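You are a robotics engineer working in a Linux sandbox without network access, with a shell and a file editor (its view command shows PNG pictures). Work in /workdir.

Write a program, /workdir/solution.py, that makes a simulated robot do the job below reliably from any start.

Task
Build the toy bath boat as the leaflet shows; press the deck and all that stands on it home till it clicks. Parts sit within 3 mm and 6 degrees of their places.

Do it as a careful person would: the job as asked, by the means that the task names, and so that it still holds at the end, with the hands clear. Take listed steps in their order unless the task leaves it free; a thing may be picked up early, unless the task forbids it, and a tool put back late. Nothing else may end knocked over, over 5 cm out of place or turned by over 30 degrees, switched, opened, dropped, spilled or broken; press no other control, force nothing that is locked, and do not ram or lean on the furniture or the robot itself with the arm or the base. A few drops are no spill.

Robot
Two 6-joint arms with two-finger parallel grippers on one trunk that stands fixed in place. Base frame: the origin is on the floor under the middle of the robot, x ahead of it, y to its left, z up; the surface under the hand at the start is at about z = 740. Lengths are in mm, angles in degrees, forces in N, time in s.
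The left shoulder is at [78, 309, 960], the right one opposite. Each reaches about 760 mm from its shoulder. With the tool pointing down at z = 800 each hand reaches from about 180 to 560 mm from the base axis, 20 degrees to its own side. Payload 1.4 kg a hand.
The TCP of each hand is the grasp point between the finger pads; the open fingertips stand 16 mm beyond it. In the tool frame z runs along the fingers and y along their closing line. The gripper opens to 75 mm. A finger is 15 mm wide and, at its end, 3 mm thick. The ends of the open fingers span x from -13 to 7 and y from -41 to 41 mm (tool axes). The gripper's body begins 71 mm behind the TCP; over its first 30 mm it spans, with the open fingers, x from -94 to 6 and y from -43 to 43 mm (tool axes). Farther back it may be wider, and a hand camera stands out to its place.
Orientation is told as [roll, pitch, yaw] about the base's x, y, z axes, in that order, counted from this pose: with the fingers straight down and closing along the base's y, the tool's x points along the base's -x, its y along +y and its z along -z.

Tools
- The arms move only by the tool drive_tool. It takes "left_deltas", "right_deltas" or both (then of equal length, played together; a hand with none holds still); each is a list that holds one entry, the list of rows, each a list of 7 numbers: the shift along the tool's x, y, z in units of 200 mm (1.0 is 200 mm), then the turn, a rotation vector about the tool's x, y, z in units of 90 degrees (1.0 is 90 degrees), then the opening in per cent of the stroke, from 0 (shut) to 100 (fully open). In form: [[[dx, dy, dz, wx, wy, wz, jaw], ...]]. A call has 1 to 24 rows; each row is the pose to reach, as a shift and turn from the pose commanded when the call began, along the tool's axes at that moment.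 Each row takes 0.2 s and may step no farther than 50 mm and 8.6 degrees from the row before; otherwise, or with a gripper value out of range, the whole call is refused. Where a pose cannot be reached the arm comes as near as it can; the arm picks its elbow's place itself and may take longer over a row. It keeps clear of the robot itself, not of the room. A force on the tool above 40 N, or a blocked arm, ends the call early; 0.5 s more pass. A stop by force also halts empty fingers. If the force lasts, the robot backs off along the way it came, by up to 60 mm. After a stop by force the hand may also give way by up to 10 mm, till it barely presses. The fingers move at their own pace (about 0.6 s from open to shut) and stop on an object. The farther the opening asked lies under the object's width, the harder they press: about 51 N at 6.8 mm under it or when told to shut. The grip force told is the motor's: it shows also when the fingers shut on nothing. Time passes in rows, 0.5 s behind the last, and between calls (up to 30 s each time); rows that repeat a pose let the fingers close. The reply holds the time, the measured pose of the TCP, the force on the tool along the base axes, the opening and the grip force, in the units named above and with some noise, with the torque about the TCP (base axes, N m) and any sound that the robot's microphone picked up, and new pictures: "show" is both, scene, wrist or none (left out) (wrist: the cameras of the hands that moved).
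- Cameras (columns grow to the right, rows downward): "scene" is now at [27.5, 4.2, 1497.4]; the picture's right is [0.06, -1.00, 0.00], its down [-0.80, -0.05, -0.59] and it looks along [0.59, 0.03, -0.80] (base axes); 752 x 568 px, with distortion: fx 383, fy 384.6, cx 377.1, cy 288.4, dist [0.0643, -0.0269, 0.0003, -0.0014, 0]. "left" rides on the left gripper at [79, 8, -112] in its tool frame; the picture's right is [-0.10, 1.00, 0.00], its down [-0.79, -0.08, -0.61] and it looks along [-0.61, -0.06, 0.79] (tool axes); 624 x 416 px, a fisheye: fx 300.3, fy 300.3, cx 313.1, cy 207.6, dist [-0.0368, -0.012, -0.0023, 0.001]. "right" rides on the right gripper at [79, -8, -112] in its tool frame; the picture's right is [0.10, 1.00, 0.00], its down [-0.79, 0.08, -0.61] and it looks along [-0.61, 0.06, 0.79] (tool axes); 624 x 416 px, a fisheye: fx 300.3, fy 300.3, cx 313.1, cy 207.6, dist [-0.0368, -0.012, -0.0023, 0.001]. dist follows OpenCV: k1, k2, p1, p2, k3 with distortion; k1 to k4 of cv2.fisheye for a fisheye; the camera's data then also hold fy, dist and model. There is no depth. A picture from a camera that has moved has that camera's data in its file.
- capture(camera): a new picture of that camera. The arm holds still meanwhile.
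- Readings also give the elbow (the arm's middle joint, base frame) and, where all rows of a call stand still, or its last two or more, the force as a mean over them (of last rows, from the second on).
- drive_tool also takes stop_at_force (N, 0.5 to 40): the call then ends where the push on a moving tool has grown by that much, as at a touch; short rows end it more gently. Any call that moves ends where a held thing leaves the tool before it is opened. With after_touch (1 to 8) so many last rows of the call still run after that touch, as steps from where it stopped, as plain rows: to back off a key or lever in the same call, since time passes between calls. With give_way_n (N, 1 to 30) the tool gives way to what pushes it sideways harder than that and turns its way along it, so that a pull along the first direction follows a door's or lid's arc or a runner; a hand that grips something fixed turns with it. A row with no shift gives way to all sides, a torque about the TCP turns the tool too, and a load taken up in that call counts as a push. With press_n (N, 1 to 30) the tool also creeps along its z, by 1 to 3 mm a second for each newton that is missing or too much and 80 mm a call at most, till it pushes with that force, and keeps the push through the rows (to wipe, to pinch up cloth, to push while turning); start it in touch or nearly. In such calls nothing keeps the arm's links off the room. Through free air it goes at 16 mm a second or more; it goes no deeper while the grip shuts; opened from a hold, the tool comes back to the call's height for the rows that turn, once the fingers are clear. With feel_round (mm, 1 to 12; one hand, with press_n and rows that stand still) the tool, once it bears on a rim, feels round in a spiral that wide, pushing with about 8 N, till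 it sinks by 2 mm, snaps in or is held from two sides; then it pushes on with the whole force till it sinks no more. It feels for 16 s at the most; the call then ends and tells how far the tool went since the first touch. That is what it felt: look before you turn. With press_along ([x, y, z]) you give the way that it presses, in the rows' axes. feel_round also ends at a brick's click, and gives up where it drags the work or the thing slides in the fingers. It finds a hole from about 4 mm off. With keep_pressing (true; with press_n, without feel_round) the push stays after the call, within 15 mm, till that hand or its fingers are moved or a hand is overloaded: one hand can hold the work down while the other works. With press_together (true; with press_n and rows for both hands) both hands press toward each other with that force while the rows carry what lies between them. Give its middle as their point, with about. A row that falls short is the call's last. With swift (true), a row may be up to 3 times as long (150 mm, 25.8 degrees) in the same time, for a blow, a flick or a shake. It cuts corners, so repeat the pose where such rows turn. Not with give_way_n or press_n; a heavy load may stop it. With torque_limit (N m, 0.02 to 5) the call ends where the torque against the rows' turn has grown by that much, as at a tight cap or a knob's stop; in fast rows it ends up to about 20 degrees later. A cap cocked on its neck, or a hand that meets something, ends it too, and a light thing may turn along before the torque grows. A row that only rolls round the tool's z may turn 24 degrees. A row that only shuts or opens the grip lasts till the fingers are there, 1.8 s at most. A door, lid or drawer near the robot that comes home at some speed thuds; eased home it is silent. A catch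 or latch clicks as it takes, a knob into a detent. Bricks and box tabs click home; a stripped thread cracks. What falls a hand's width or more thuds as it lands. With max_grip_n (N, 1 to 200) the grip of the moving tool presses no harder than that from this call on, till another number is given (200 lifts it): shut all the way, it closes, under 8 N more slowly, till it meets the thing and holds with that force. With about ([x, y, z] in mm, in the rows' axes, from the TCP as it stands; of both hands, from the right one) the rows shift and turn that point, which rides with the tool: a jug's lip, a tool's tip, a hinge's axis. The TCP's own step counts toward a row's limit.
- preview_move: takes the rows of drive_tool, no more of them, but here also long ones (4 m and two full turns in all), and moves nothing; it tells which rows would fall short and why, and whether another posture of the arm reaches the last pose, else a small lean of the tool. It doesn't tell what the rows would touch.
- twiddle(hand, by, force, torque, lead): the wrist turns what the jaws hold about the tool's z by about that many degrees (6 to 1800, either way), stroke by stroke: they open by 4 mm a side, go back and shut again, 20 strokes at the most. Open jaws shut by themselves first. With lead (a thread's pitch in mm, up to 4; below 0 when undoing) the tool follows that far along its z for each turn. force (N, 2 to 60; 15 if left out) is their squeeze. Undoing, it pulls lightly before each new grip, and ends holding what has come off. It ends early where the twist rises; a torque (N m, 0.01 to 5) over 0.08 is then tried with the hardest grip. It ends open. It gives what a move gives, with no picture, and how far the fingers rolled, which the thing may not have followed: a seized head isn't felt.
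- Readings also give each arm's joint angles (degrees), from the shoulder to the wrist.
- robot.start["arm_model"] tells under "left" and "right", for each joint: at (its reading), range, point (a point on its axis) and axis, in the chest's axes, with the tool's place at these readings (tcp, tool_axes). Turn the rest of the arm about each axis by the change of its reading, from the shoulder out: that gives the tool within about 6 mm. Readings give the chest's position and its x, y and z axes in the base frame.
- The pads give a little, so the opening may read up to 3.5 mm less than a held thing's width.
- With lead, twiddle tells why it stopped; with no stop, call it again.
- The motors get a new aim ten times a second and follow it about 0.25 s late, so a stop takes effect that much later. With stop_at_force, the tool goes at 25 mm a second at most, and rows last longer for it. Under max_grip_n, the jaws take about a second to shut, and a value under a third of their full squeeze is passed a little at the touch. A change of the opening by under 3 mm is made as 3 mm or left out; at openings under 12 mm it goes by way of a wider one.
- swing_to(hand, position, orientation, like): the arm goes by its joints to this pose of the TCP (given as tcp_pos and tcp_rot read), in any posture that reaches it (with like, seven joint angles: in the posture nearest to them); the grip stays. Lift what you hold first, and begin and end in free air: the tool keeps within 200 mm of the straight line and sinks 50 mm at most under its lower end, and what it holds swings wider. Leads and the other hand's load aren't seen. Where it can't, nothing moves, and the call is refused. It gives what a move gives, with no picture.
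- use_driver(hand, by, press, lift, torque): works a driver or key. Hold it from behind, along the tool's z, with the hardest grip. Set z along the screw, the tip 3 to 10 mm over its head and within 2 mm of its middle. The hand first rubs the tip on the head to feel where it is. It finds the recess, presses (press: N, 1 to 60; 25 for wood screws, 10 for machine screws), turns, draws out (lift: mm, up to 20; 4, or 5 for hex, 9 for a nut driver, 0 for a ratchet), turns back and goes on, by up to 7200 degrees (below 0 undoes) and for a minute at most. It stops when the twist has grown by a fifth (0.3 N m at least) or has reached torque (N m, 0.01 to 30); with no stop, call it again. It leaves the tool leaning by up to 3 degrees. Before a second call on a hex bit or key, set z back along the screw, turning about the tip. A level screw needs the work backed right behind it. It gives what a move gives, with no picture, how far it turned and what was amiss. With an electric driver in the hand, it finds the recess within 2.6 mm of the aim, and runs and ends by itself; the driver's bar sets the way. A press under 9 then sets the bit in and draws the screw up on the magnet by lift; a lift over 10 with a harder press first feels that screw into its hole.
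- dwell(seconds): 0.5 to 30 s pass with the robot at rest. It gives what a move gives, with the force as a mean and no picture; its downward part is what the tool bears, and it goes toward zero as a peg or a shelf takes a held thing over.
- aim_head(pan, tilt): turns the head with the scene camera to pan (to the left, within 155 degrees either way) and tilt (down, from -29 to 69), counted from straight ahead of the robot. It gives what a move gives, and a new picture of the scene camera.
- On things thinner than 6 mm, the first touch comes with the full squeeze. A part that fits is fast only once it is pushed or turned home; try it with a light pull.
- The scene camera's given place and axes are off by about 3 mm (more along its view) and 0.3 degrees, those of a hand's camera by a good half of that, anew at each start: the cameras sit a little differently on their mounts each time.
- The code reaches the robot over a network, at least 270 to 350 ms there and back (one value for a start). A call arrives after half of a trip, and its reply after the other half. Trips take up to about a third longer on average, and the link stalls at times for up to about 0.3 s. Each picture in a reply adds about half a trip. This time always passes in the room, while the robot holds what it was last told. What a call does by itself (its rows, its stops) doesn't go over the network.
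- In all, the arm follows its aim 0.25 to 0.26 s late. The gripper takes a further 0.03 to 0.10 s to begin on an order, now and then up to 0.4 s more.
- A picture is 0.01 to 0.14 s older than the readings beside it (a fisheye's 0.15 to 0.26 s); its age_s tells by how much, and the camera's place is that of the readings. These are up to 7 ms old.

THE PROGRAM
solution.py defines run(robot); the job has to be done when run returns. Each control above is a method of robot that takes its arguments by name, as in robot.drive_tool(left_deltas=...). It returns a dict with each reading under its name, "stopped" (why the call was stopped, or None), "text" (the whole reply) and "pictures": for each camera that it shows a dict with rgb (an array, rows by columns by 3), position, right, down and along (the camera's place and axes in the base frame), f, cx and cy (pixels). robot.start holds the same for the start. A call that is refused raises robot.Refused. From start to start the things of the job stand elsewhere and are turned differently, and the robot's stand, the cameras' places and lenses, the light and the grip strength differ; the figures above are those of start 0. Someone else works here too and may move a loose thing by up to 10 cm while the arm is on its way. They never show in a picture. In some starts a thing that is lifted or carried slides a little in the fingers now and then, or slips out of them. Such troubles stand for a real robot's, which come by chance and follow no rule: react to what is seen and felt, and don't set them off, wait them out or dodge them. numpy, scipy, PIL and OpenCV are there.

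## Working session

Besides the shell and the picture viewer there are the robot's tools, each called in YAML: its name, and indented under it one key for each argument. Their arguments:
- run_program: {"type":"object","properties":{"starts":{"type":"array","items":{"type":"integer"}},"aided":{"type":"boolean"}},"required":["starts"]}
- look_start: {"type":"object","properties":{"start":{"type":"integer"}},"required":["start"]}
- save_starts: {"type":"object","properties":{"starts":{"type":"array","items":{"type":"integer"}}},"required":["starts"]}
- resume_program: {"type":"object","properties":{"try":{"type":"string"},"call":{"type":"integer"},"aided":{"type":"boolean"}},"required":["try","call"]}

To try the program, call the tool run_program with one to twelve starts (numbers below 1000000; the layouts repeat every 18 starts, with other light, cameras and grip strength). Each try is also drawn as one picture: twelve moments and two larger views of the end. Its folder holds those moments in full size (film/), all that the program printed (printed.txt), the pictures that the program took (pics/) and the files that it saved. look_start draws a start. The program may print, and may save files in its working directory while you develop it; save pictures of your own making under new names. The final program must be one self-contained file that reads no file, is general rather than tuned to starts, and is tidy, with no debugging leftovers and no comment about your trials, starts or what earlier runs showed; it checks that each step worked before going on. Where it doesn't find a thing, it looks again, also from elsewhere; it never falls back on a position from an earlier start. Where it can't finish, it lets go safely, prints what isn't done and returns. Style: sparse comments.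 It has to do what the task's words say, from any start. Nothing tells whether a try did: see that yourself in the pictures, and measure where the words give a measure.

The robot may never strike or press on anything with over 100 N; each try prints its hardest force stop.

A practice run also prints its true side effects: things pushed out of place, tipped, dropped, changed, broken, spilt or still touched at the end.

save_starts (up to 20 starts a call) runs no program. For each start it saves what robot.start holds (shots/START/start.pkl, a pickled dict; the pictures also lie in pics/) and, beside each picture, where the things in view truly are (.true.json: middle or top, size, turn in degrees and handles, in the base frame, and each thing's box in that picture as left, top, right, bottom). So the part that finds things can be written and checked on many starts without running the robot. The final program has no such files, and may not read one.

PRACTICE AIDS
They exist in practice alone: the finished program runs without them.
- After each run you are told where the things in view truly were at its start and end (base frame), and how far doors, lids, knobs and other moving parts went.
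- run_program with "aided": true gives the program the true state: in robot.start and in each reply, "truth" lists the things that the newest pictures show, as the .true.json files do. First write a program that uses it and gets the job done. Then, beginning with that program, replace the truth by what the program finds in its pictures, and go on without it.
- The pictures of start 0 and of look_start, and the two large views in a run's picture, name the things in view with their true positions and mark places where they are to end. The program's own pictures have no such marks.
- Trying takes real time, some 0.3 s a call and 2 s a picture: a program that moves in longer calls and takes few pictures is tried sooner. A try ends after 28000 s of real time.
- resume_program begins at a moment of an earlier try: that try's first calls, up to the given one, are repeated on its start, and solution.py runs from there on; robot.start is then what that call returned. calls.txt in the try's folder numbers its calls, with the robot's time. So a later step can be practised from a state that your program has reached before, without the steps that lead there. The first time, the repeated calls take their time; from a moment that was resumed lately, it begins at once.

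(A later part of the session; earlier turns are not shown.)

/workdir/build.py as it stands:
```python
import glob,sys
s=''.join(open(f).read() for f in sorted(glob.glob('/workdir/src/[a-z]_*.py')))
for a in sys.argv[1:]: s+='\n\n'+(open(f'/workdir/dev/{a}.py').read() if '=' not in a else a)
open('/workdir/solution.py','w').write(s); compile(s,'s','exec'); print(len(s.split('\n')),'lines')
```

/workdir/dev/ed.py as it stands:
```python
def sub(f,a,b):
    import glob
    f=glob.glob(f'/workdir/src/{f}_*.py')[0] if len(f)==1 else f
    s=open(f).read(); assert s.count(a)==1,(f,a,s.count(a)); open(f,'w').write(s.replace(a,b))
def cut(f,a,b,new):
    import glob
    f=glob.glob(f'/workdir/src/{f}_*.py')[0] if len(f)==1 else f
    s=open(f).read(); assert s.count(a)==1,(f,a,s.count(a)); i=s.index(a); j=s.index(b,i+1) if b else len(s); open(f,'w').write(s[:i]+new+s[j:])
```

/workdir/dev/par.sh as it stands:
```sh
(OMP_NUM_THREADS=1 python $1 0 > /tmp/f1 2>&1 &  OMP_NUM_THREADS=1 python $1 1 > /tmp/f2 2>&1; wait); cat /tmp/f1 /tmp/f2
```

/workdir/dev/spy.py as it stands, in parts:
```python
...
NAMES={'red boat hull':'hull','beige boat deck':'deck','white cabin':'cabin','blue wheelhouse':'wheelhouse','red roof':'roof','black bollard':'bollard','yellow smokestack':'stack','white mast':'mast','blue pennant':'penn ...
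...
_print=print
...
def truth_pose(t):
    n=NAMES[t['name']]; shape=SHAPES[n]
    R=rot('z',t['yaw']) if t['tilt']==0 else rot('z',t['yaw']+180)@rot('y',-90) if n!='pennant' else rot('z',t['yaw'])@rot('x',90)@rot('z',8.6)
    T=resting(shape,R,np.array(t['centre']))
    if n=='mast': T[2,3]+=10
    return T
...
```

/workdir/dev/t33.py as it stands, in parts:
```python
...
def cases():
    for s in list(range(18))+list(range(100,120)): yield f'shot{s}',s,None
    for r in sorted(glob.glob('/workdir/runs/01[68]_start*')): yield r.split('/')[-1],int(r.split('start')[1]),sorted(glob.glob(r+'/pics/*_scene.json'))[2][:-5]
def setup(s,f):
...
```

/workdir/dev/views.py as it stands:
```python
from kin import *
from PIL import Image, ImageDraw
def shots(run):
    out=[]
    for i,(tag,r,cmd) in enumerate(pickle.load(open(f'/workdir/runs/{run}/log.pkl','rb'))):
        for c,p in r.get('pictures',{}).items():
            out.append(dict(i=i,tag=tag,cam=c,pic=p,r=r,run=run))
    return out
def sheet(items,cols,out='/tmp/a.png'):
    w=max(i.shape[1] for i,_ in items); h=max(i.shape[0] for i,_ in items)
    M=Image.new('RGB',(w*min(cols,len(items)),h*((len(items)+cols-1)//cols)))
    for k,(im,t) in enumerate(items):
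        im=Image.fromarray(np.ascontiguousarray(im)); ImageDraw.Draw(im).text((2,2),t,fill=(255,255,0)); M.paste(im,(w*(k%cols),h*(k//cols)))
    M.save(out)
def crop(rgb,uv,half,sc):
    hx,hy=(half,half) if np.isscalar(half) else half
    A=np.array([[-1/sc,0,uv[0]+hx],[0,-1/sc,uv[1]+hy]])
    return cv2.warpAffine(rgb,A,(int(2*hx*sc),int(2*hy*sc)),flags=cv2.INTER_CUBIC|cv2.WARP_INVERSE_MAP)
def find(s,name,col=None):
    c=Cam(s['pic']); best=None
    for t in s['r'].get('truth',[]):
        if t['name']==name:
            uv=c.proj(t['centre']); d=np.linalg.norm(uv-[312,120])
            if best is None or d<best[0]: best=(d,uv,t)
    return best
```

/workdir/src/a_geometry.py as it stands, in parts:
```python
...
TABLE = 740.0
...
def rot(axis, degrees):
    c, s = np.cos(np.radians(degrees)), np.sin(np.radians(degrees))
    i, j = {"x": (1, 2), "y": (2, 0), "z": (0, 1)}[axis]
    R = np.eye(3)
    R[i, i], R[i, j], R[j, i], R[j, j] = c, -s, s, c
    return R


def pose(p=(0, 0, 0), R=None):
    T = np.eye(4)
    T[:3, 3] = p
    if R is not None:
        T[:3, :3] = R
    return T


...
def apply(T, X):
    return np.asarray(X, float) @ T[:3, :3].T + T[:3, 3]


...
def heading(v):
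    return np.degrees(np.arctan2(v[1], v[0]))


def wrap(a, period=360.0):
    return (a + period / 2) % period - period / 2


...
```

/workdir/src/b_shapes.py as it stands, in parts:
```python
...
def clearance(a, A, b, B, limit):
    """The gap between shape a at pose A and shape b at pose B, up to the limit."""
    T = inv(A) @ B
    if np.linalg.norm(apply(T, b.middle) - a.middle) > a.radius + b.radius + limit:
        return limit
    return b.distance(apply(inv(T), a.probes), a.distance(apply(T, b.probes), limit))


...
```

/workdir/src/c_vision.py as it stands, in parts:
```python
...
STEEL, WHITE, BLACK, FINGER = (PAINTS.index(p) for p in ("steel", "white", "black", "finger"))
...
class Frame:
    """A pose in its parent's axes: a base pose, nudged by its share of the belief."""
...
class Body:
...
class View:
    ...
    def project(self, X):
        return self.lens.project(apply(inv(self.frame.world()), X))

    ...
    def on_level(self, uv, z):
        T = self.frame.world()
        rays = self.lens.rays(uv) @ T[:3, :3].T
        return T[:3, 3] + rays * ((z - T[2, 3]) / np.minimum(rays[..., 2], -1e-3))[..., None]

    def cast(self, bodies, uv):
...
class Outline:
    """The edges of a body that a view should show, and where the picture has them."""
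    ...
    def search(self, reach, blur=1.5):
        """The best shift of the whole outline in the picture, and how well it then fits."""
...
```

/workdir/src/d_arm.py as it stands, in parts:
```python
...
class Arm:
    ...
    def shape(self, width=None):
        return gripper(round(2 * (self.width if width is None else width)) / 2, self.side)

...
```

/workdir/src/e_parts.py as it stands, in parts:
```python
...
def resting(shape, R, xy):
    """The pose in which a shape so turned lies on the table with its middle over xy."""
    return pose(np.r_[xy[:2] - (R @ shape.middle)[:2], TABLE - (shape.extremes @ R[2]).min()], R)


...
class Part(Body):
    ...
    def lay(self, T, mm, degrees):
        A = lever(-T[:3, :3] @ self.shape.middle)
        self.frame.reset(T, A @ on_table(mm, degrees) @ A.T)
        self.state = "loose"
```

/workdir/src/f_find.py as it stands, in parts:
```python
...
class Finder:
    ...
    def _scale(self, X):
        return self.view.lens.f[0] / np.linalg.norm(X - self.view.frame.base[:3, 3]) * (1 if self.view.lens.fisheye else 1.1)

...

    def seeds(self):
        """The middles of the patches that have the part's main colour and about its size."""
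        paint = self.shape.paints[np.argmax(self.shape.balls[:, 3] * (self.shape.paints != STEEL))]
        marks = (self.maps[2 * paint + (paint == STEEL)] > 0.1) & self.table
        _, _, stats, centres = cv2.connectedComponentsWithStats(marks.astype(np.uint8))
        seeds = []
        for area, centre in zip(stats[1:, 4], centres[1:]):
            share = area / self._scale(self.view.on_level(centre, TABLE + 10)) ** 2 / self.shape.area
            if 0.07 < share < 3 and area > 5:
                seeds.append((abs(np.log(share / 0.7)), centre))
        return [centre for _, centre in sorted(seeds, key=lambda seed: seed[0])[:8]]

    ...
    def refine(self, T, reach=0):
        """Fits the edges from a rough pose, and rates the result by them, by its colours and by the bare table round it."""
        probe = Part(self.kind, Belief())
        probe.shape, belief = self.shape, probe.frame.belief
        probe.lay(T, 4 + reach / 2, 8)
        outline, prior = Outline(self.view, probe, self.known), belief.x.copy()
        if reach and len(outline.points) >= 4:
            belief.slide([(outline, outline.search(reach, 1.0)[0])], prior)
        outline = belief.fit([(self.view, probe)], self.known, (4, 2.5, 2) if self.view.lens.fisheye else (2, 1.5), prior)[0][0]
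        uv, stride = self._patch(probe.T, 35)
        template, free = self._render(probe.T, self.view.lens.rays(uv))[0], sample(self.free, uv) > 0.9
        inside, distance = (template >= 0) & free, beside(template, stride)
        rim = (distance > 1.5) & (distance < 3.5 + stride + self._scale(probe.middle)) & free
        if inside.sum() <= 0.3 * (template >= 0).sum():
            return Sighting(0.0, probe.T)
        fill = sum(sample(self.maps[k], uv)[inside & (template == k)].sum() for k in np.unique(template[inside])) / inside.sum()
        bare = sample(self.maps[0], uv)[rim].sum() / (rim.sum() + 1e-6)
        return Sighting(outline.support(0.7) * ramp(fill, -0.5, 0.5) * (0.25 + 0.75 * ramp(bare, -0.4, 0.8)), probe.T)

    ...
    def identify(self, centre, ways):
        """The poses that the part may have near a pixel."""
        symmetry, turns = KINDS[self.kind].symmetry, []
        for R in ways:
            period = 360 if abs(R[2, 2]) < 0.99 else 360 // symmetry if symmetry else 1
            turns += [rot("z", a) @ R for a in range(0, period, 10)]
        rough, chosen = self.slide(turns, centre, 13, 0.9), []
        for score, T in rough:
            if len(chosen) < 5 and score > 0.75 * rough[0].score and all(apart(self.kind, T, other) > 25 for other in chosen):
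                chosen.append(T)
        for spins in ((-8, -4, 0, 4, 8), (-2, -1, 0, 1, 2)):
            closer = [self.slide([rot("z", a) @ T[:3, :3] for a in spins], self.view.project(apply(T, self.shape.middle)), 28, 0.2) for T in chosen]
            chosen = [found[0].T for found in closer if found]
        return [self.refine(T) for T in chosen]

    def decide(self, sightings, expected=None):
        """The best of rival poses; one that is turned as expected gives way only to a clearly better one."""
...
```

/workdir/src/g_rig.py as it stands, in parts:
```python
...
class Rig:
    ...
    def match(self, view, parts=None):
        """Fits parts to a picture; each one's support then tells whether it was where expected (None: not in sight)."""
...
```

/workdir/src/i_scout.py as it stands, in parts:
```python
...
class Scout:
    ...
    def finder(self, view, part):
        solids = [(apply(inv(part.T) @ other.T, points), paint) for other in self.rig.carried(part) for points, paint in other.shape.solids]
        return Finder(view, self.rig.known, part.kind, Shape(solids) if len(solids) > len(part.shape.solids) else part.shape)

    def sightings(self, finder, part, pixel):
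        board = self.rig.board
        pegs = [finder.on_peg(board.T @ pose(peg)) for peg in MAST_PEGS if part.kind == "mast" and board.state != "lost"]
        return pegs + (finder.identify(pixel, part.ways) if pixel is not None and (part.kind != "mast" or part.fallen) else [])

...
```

View /tmp/a.png

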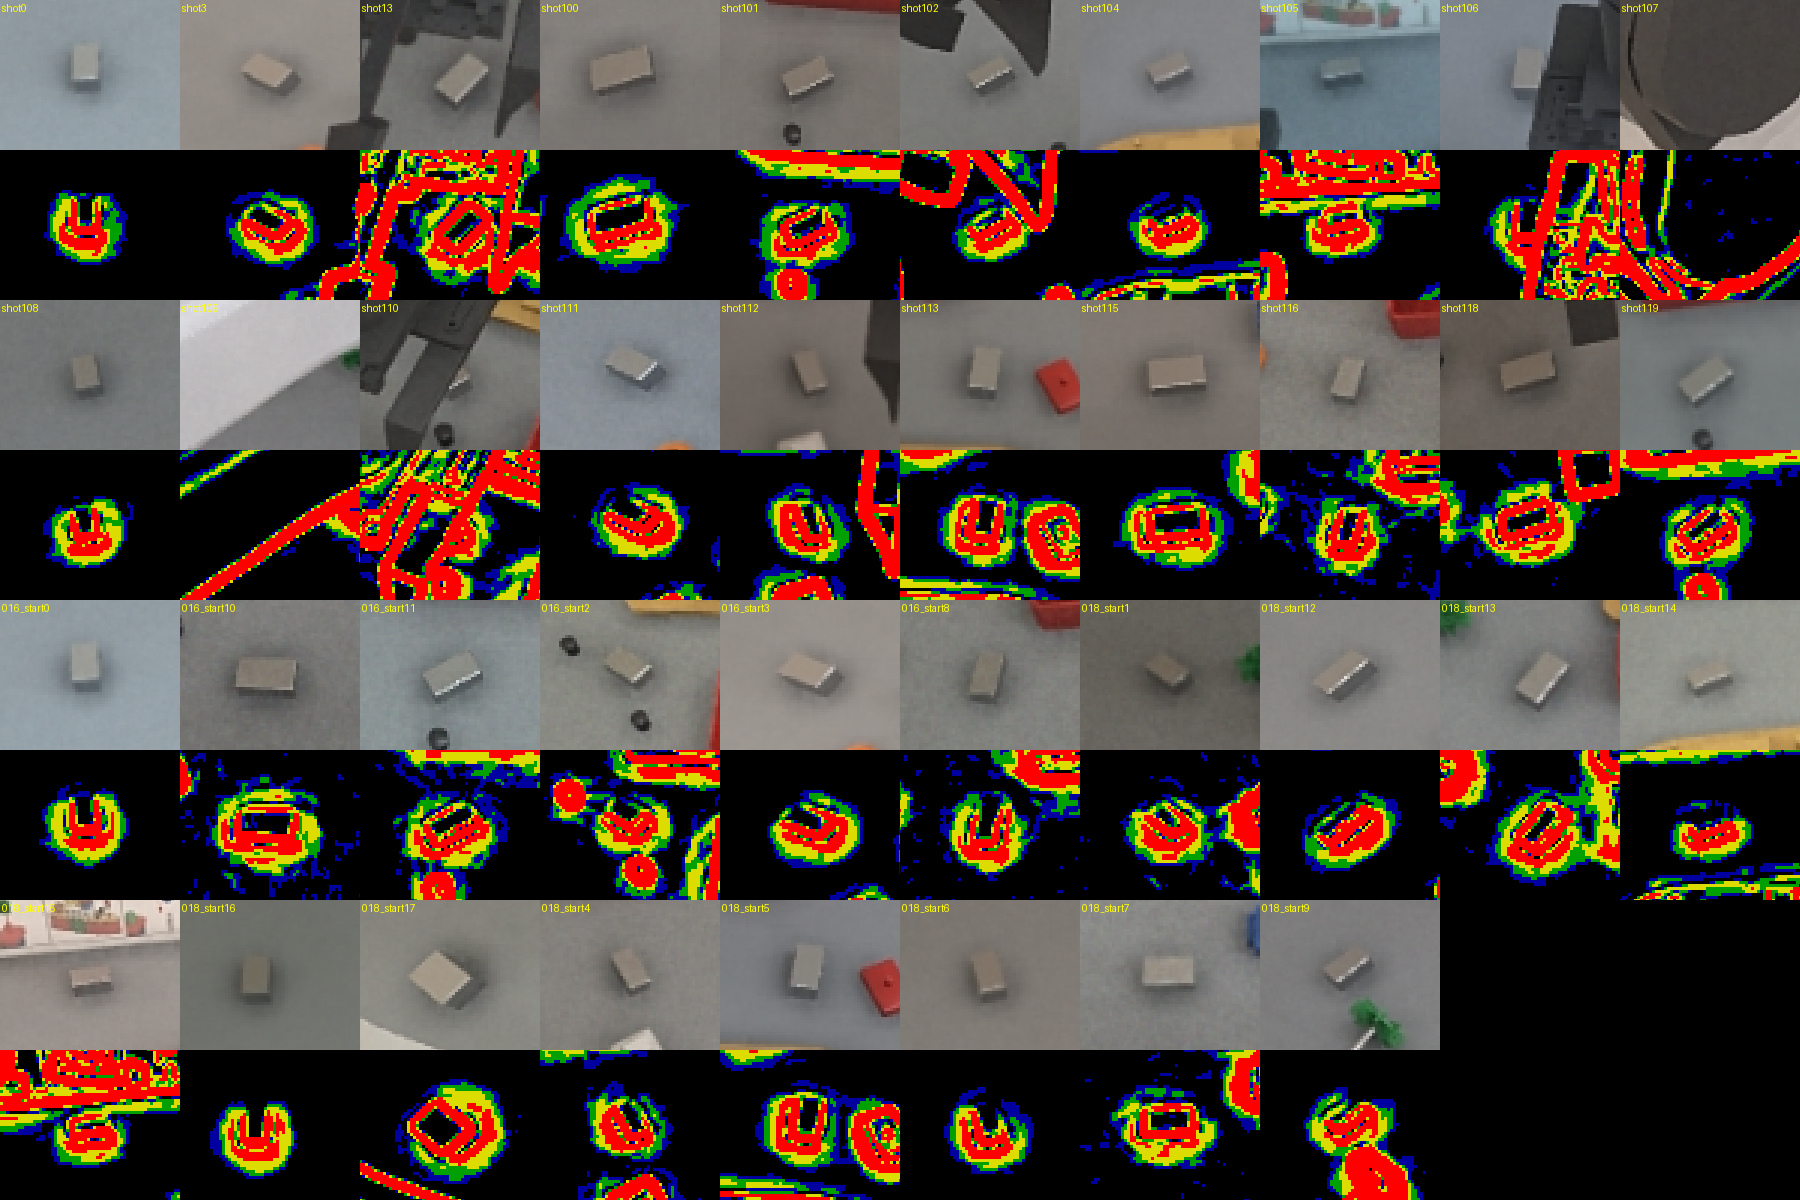

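```bash
cd /workdir/dev && cat > e1.py <<'E'
from ed import *
cut('f','    def seeds(self):','        _, _, stats, centres','''    def _sharp_spots(self):
        """Where the bare table is broken by edges too sharp for shadows."""
        light = cv2.GaussianBlur(self.relative.mean(-1), (0, 0), 0.8)
        slope = np.hypot(cv2.Sobel(light, -1, 1, 0), cv2.Sobel(light, -1, 0, 1)) / 8 / cv2.GaussianBlur(light, (0, 0), 6)
        marks = (slope > 0.04) & (cv2.erode(self.free.astype(np.uint8), np.ones((7, 7), np.uint8)) > 0)
        return cv2.morphologyEx(marks.astype(np.uint8), cv2.MORPH_CLOSE, np.ones((9, 9) if self.view.lens.fisheye else (3, 3), np.uint8)) > 0

    def seeds(self):
        """The middles of the patches that have the part's main colour and about its size."""
        paint = self.shape.paints[np.argmax(self.shape.balls[:, 3] * (self.shape.paints != STEEL))]
        marks = (self._sharp_spots() if paint == STEEL else self.maps[2 * paint] > 0.1) & self.table
''')
sub('f','''        return [self.refine(T) for T in chosen]
''','''        return [self.refine(T) for T in chosen] + (self.by_edges(centre, turns) if self.kind == "ballast" else [])

    def by_edges(self, centre, turns):
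        """Steel has hardly a colour of its own; its edges tell better how it lies."""
        spot = self.view.on_level(centre, TABLE + 10)
        scale, guesses = self._scale(spot), [resting(self.shape, R, spot) for R in turns]
        guesses.sort(key=lambda T: -Outline(self.view, Body(self.shape, Frame(T)), self.known).search(14 * scale, max(1, round(scale)))[1])
        return [self.refine(T, 14 * scale) for T in guesses[:4]]
''')
sub('f','''        if inside.sum() <= 0.3 * (template >= 0).sum():
''','''        room = min((clearance(self.shape, probe.T, other.shape, other.T, 0) for other in self.known if other.kind != "board"), default=0)
        if inside.sum() <= 0.3 * (template >= 0).sum() or room < -2:
''')
E
python e1.py; cd ..; python build.py spy; cd dev; cat > t35.py <<'E'
from t33 import *
for k,(tag,s,f) in enumerate(cases()):
    if k%2!=int(sys.argv[1]): continue
    if not f and s<100: continue
    job,view,T=setup(s,f); rig=job.rig; B=[t for t in T if NAMES[t['name']]=='ballast']
    if not B: continue
    uv=view.project(np.array(B[0]['centre'],float))
    if np.isfinite(view.cast(view.blockers,uv[None])[0][0]) or s in(107,109): continue
    for t in T:
        if NAMES[t['name']]!='ballast': next(p for p in rig.parts if p.kind==NAMES[t['name']] and p.state=='lost').lay(truth_pose(t),1.5,2)
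        if t['name']=='white mast': M=rot('z',t['yaw']); rig.board.lay(pose(np.r_[t['centre'][:2],740]+M@[40.5,0,0],M),1,1)
    rig.match(view); rig.match(view)
    part=rig.parts[1]; t0=time.time(); F=job.scout.finder(view,part)
    S=[F.decide(job.scout.sightings(F,part,seed)) for seed in F.seeds()]
    S=sorted([(s.score,np.linalg.norm(apply(s.T,part.shape.middle)-B[0]['centre']),wrap(heading(s.T[:3,0])-B[0]['yaw'],180),s.T[:2,3]) for s in S if s.T is not None],key=lambda s:-s[0])
    solution._print(tag,f'{time.time()-t0:.0f}s n{len(S)}',*[f'{a:.2f}/{b:.0f}mm/{c:.0f}'+(str(p.round()) if b>20 else '') for a,b,c,p in S[:3] if a>0.1],flush=True)
E
time bash par.sh t35.py
```

```text
2133 lines
shot100 3s n8 0.75/1mm/-0
shot102 3s n8 0.75/1mm/1 0.28/541mm/-57[220.  99.] 0.22/951mm/-57[ 193. -332.]
shot104 3s n8 0.63/2mm/2 0.20/705mm/-29[ 553. -484.] 0.16/952mm/-86[ 407. -709.]
shot106 3s n8 0.40/1mm/-11 0.17/712mm/-45[ 614. -463.] 0.15/513mm/8[484. 753.]
shot108 3s n8 0.68/1mm/-3 0.37/233mm/-87[443. 288.] 0.19/217mm/-5[631.   3.]
shot110 3s n8 0.20/90mm/-31[493. 243.] 0.17/224mm/-56[508. 110.] 0.13/307mm/34[196. 209.]
shot112 3s n8 0.62/1mm/2 0.23/239mm/72[607. 148.] 0.18/297mm/-26[ 488. -283.]
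shot116 2s n8 0.65/1mm/-2 0.30/452mm/-82[ 193. -232.] 0.29/272mm/-82[193.   1.]
shot118 3s n8 0.77/1mm/-1 0.34/556mm/-47[833. -12.]
016_start0 2s n8 0.57/0mm/-0 0.18/884mm/-82[ 178. -520.] 0.15/894mm/83[ 580. -672.]
016_start11 2s n8 0.72/1mm/-1 0.14/260mm/-30[ 198. -118.] 0.11/757mm/-30[ 364. -672.]
016_start3 2s n8 0.26/1213mm/18[ 590. -654.] 0.16/346mm/23[194. 410.] 0.11/1176mm/72[ 771. -590.]
018_start1 3s n8 0.73/1mm/3 0.32/1096mm/38[ 584. -725.]
018_start13 3s n8 0.77/1mm/2 0.12/498mm/-57[ 195. -352.] 0.12/227mm/-53[198.  33.]
018_start15 3s n8 0.90/1mm/-2 0.18/843mm/-14[ 193. -452.] 0.17/891mm/-17[ 583. -672.]
018_start17 3s n8 0.24/644mm/30[193.  19.] 0.16/1103mm/60[ 302. -439.] 0.14/1234mm/29[ 568. -526.]
018_start5 3s n8 0.77/2mm/1 0.14/618mm/-81[196. 485.]
018_start7 2s n8 0.80/1mm/-2 0.21/116mm/-1[198. -26.] 0.14/392mm/-2[194. 413.]
shot101 3s n8 0.69/1mm/2 0.19/595mm/-2[ 188. -485.] 0.13/663mm/-61[193. 726.]
shot105 2s n8 0.26/812mm/-19[ 193. -412.]
shot111 3s n8 0.64/2mm/2 0.14/1073mm/-69[ 401. -511.] 0.11/336mm/21[195. 433.]
shot113 3s n8 0.85/2mm/0 0.22/367mm/-77[ 194. -238.]
shot115 3s n8 0.82/1mm/-1 0.17/219mm/-0[ 196. -159.] 0.13/242mm/1[197. 256.]
shot119 3s n8 0.78/1mm/0 0.15/172mm/-30[195. 134.] 0.13/313mm/-25[198. 353.]
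016_start10 2s n8 0.71/1mm/1 0.15/285mm/3[196. 372.] 0.11/180mm/76[203. -55.]
016_start2 2s n8 0.63/2mm/5 0.20/811mm/35[ 361. -471.] 0.20/825mm/32[ 563. -488.]
016_start8 2s n8 0.68/1mm/-0 0.43/394mm/-82[ 194. -164.] 0.12/874mm/-82[ 578. -693.]
018_start12 2s n8 0.16/1135mm/-37[ 582. -555.] 0.14/1153mm/-55[ 592. -572.] 0.12/999mm/34[ 637. -411.]
018_start14 2s n8 0.62/2mm/-3 0.16/1014mm/-6[ 216. -710.] 0.14/457mm/-30[194. 353.]
018_start16 3s n8 0.55/1mm/-4 0.16/380mm/85[195. 238.] 0.15/500mm/85[199. -82.]
018_start4 3s n8 0.57/1mm/-3 0.12/716mm/82[ 222. -684.]
018_start6 3s n8 0.62/1mm/-2 0.21/424mm/73[194. -51.] 0.16/690mm/75[ 195. -426.]
018_start9 3s n8 0.71/1mm/-0 0.14/974mm/-31[ 203. -651.] 0.11/377mm/-50[195. 408.]
real	1m12.044s
user	2m8.430s
sys	0m0.894s
```

```bash
cd /workdir/dev && cat > t36.py <<'E'
from t33 import *
from views import sheet
it=[]
for k,(tag,s,f) in enumerate(cases()):
    if tag not in('016_start3','018_start17','018_start12','shot105'): continue
    job,view,T=setup(s,f); rig=job.rig; B=[t for t in T if NAMES[t['name']]=='ballast']
    for t in T:
        if NAMES[t['name']]!='ballast': next(p for p in rig.parts if p.kind==NAMES[t['name']] and p.state=='lost').lay(truth_pose(t),1.5,2)
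        if t['name']=='white mast': M=rot('z',t['yaw']); rig.board.lay(pose(np.r_[t['centre'][:2],740]+M@[40.5,0,0],M),1,1)
    rig.match(view); rig.match(view)
    part=rig.parts[1]; F=job.scout.finder(view,part); im=rig.robot.pic['rgb'].copy(); m=F._sharp_spots()
    im[m&F.table]=(255,0,0); im[m&~F.table]=(150,0,150)
    for c in F.seeds(): cv2.circle(im,tuple(c.astype(int)),8,(0,255,0))
    cv2.circle(im,tuple(view.project(np.array(B[0]['centre'],float)).astype(int)),18,(255,255,0)); it.append((im[120:520],tag))
sheet(it,2)
E
python t36.py
```

```text
(no output)
```

View /tmp/a.png

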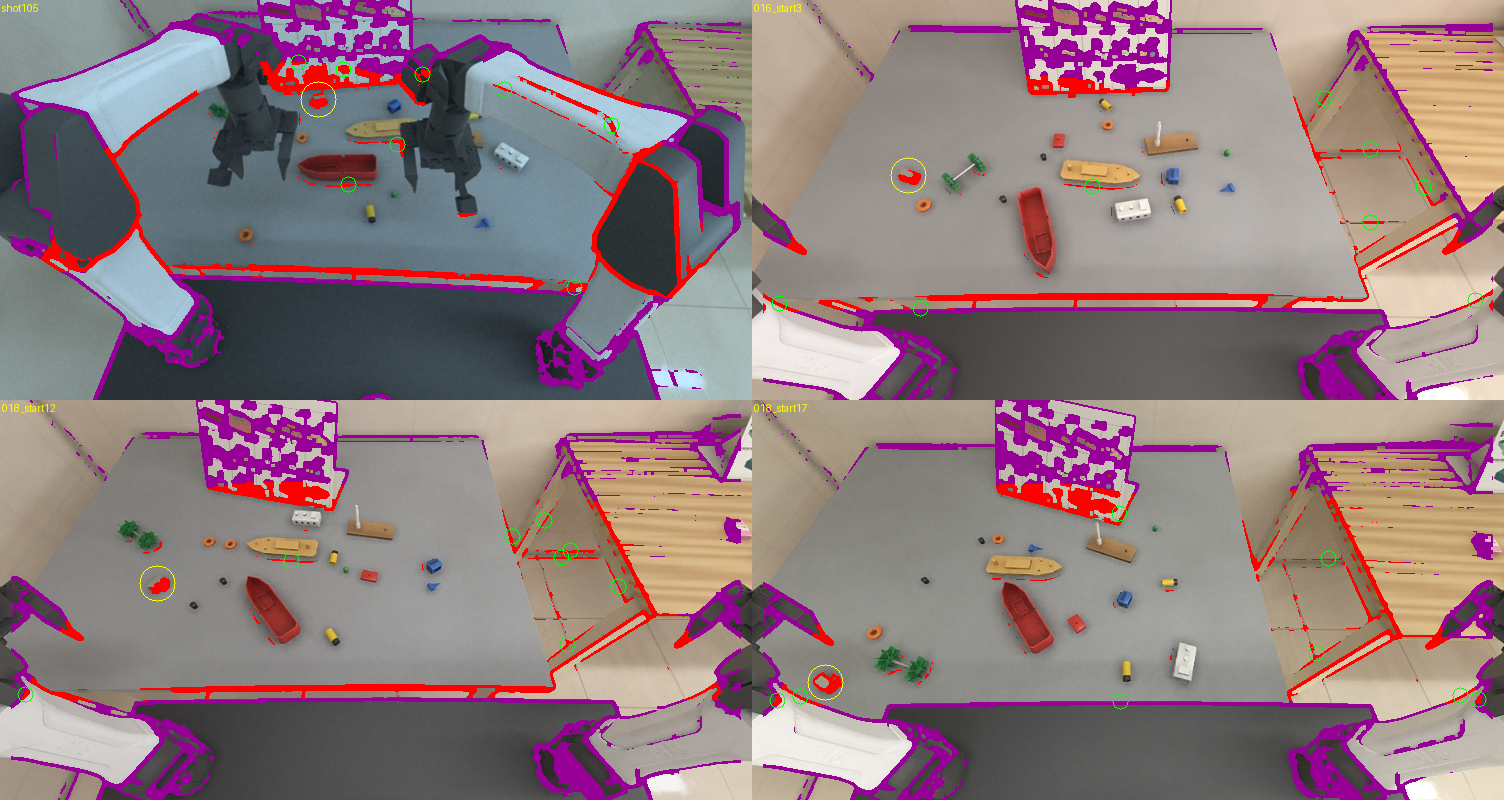

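```bash
cd /workdir && wc -l src/* && ls dev runs
```

```text
   159 src/a_geometry.py
   216 src/b_shapes.py
   306 src/c_vision.py
   147 src/d_arm.py
   149 src/e_parts.py
   204 src/f_find.py
   234 src/g_rig.py
   227 src/h_plan.py
   102 src/i_scout.py
   282 src/j_job.py
  2026 total
dev:
__pycache__
all.sh
ba.py
data.py
dims.json
draw.py
e1.py
ed.py
errfit.py
exp1.py
exp2.py
exp3.py
exp4.py
exp5.py
exp6.py
fake.py
geo.py
grip.json
grip.py
kin.py
kin0.py
lg.sh
lib.py
loc.py
models.py
mont.py
mv.py
old_vision.py
oldlib.py
ov
ov.py
par.sh
spy.py
state
stats.py
t1.py
t10.py
t11.py
t12.py
t13.py
t14.py
t15.py
t2.py
t20.py
t21.py
t22.py
t23.py
t24.py
t25.py
t26.py
t3.py
t30.py
t31.py
t32.py
t33.py
t34.py
t35.py
t36.py
t4.py
t5.py
t6.py
t7.py
t8.py
t9.py
truth.py
views.py

runs:
002_start3
003_start6
004_start10
004_start16
005_start1
006_start1
007_start1
008_start1
009_start10
010_start10
011_start0
011_start1
011_start2
011_start3
011_start4
011_start5
011_start6
011_start7
011_start8
012_start10
012_start11
012_start2
012_start8
013_start11
014_start10
014_start11
014_start13
014_start17
014_start6
014_start8
015_start11
016_start0
016_start10
016_start11
016_start2
016_start3
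016_start8
017_start15
017_start21
017_start3
018_start1
018_start12
018_start13
018_start14
018_start15
018_start16
018_start17
018_start4
018_start5
018_start6
018_start7
018_start9
```

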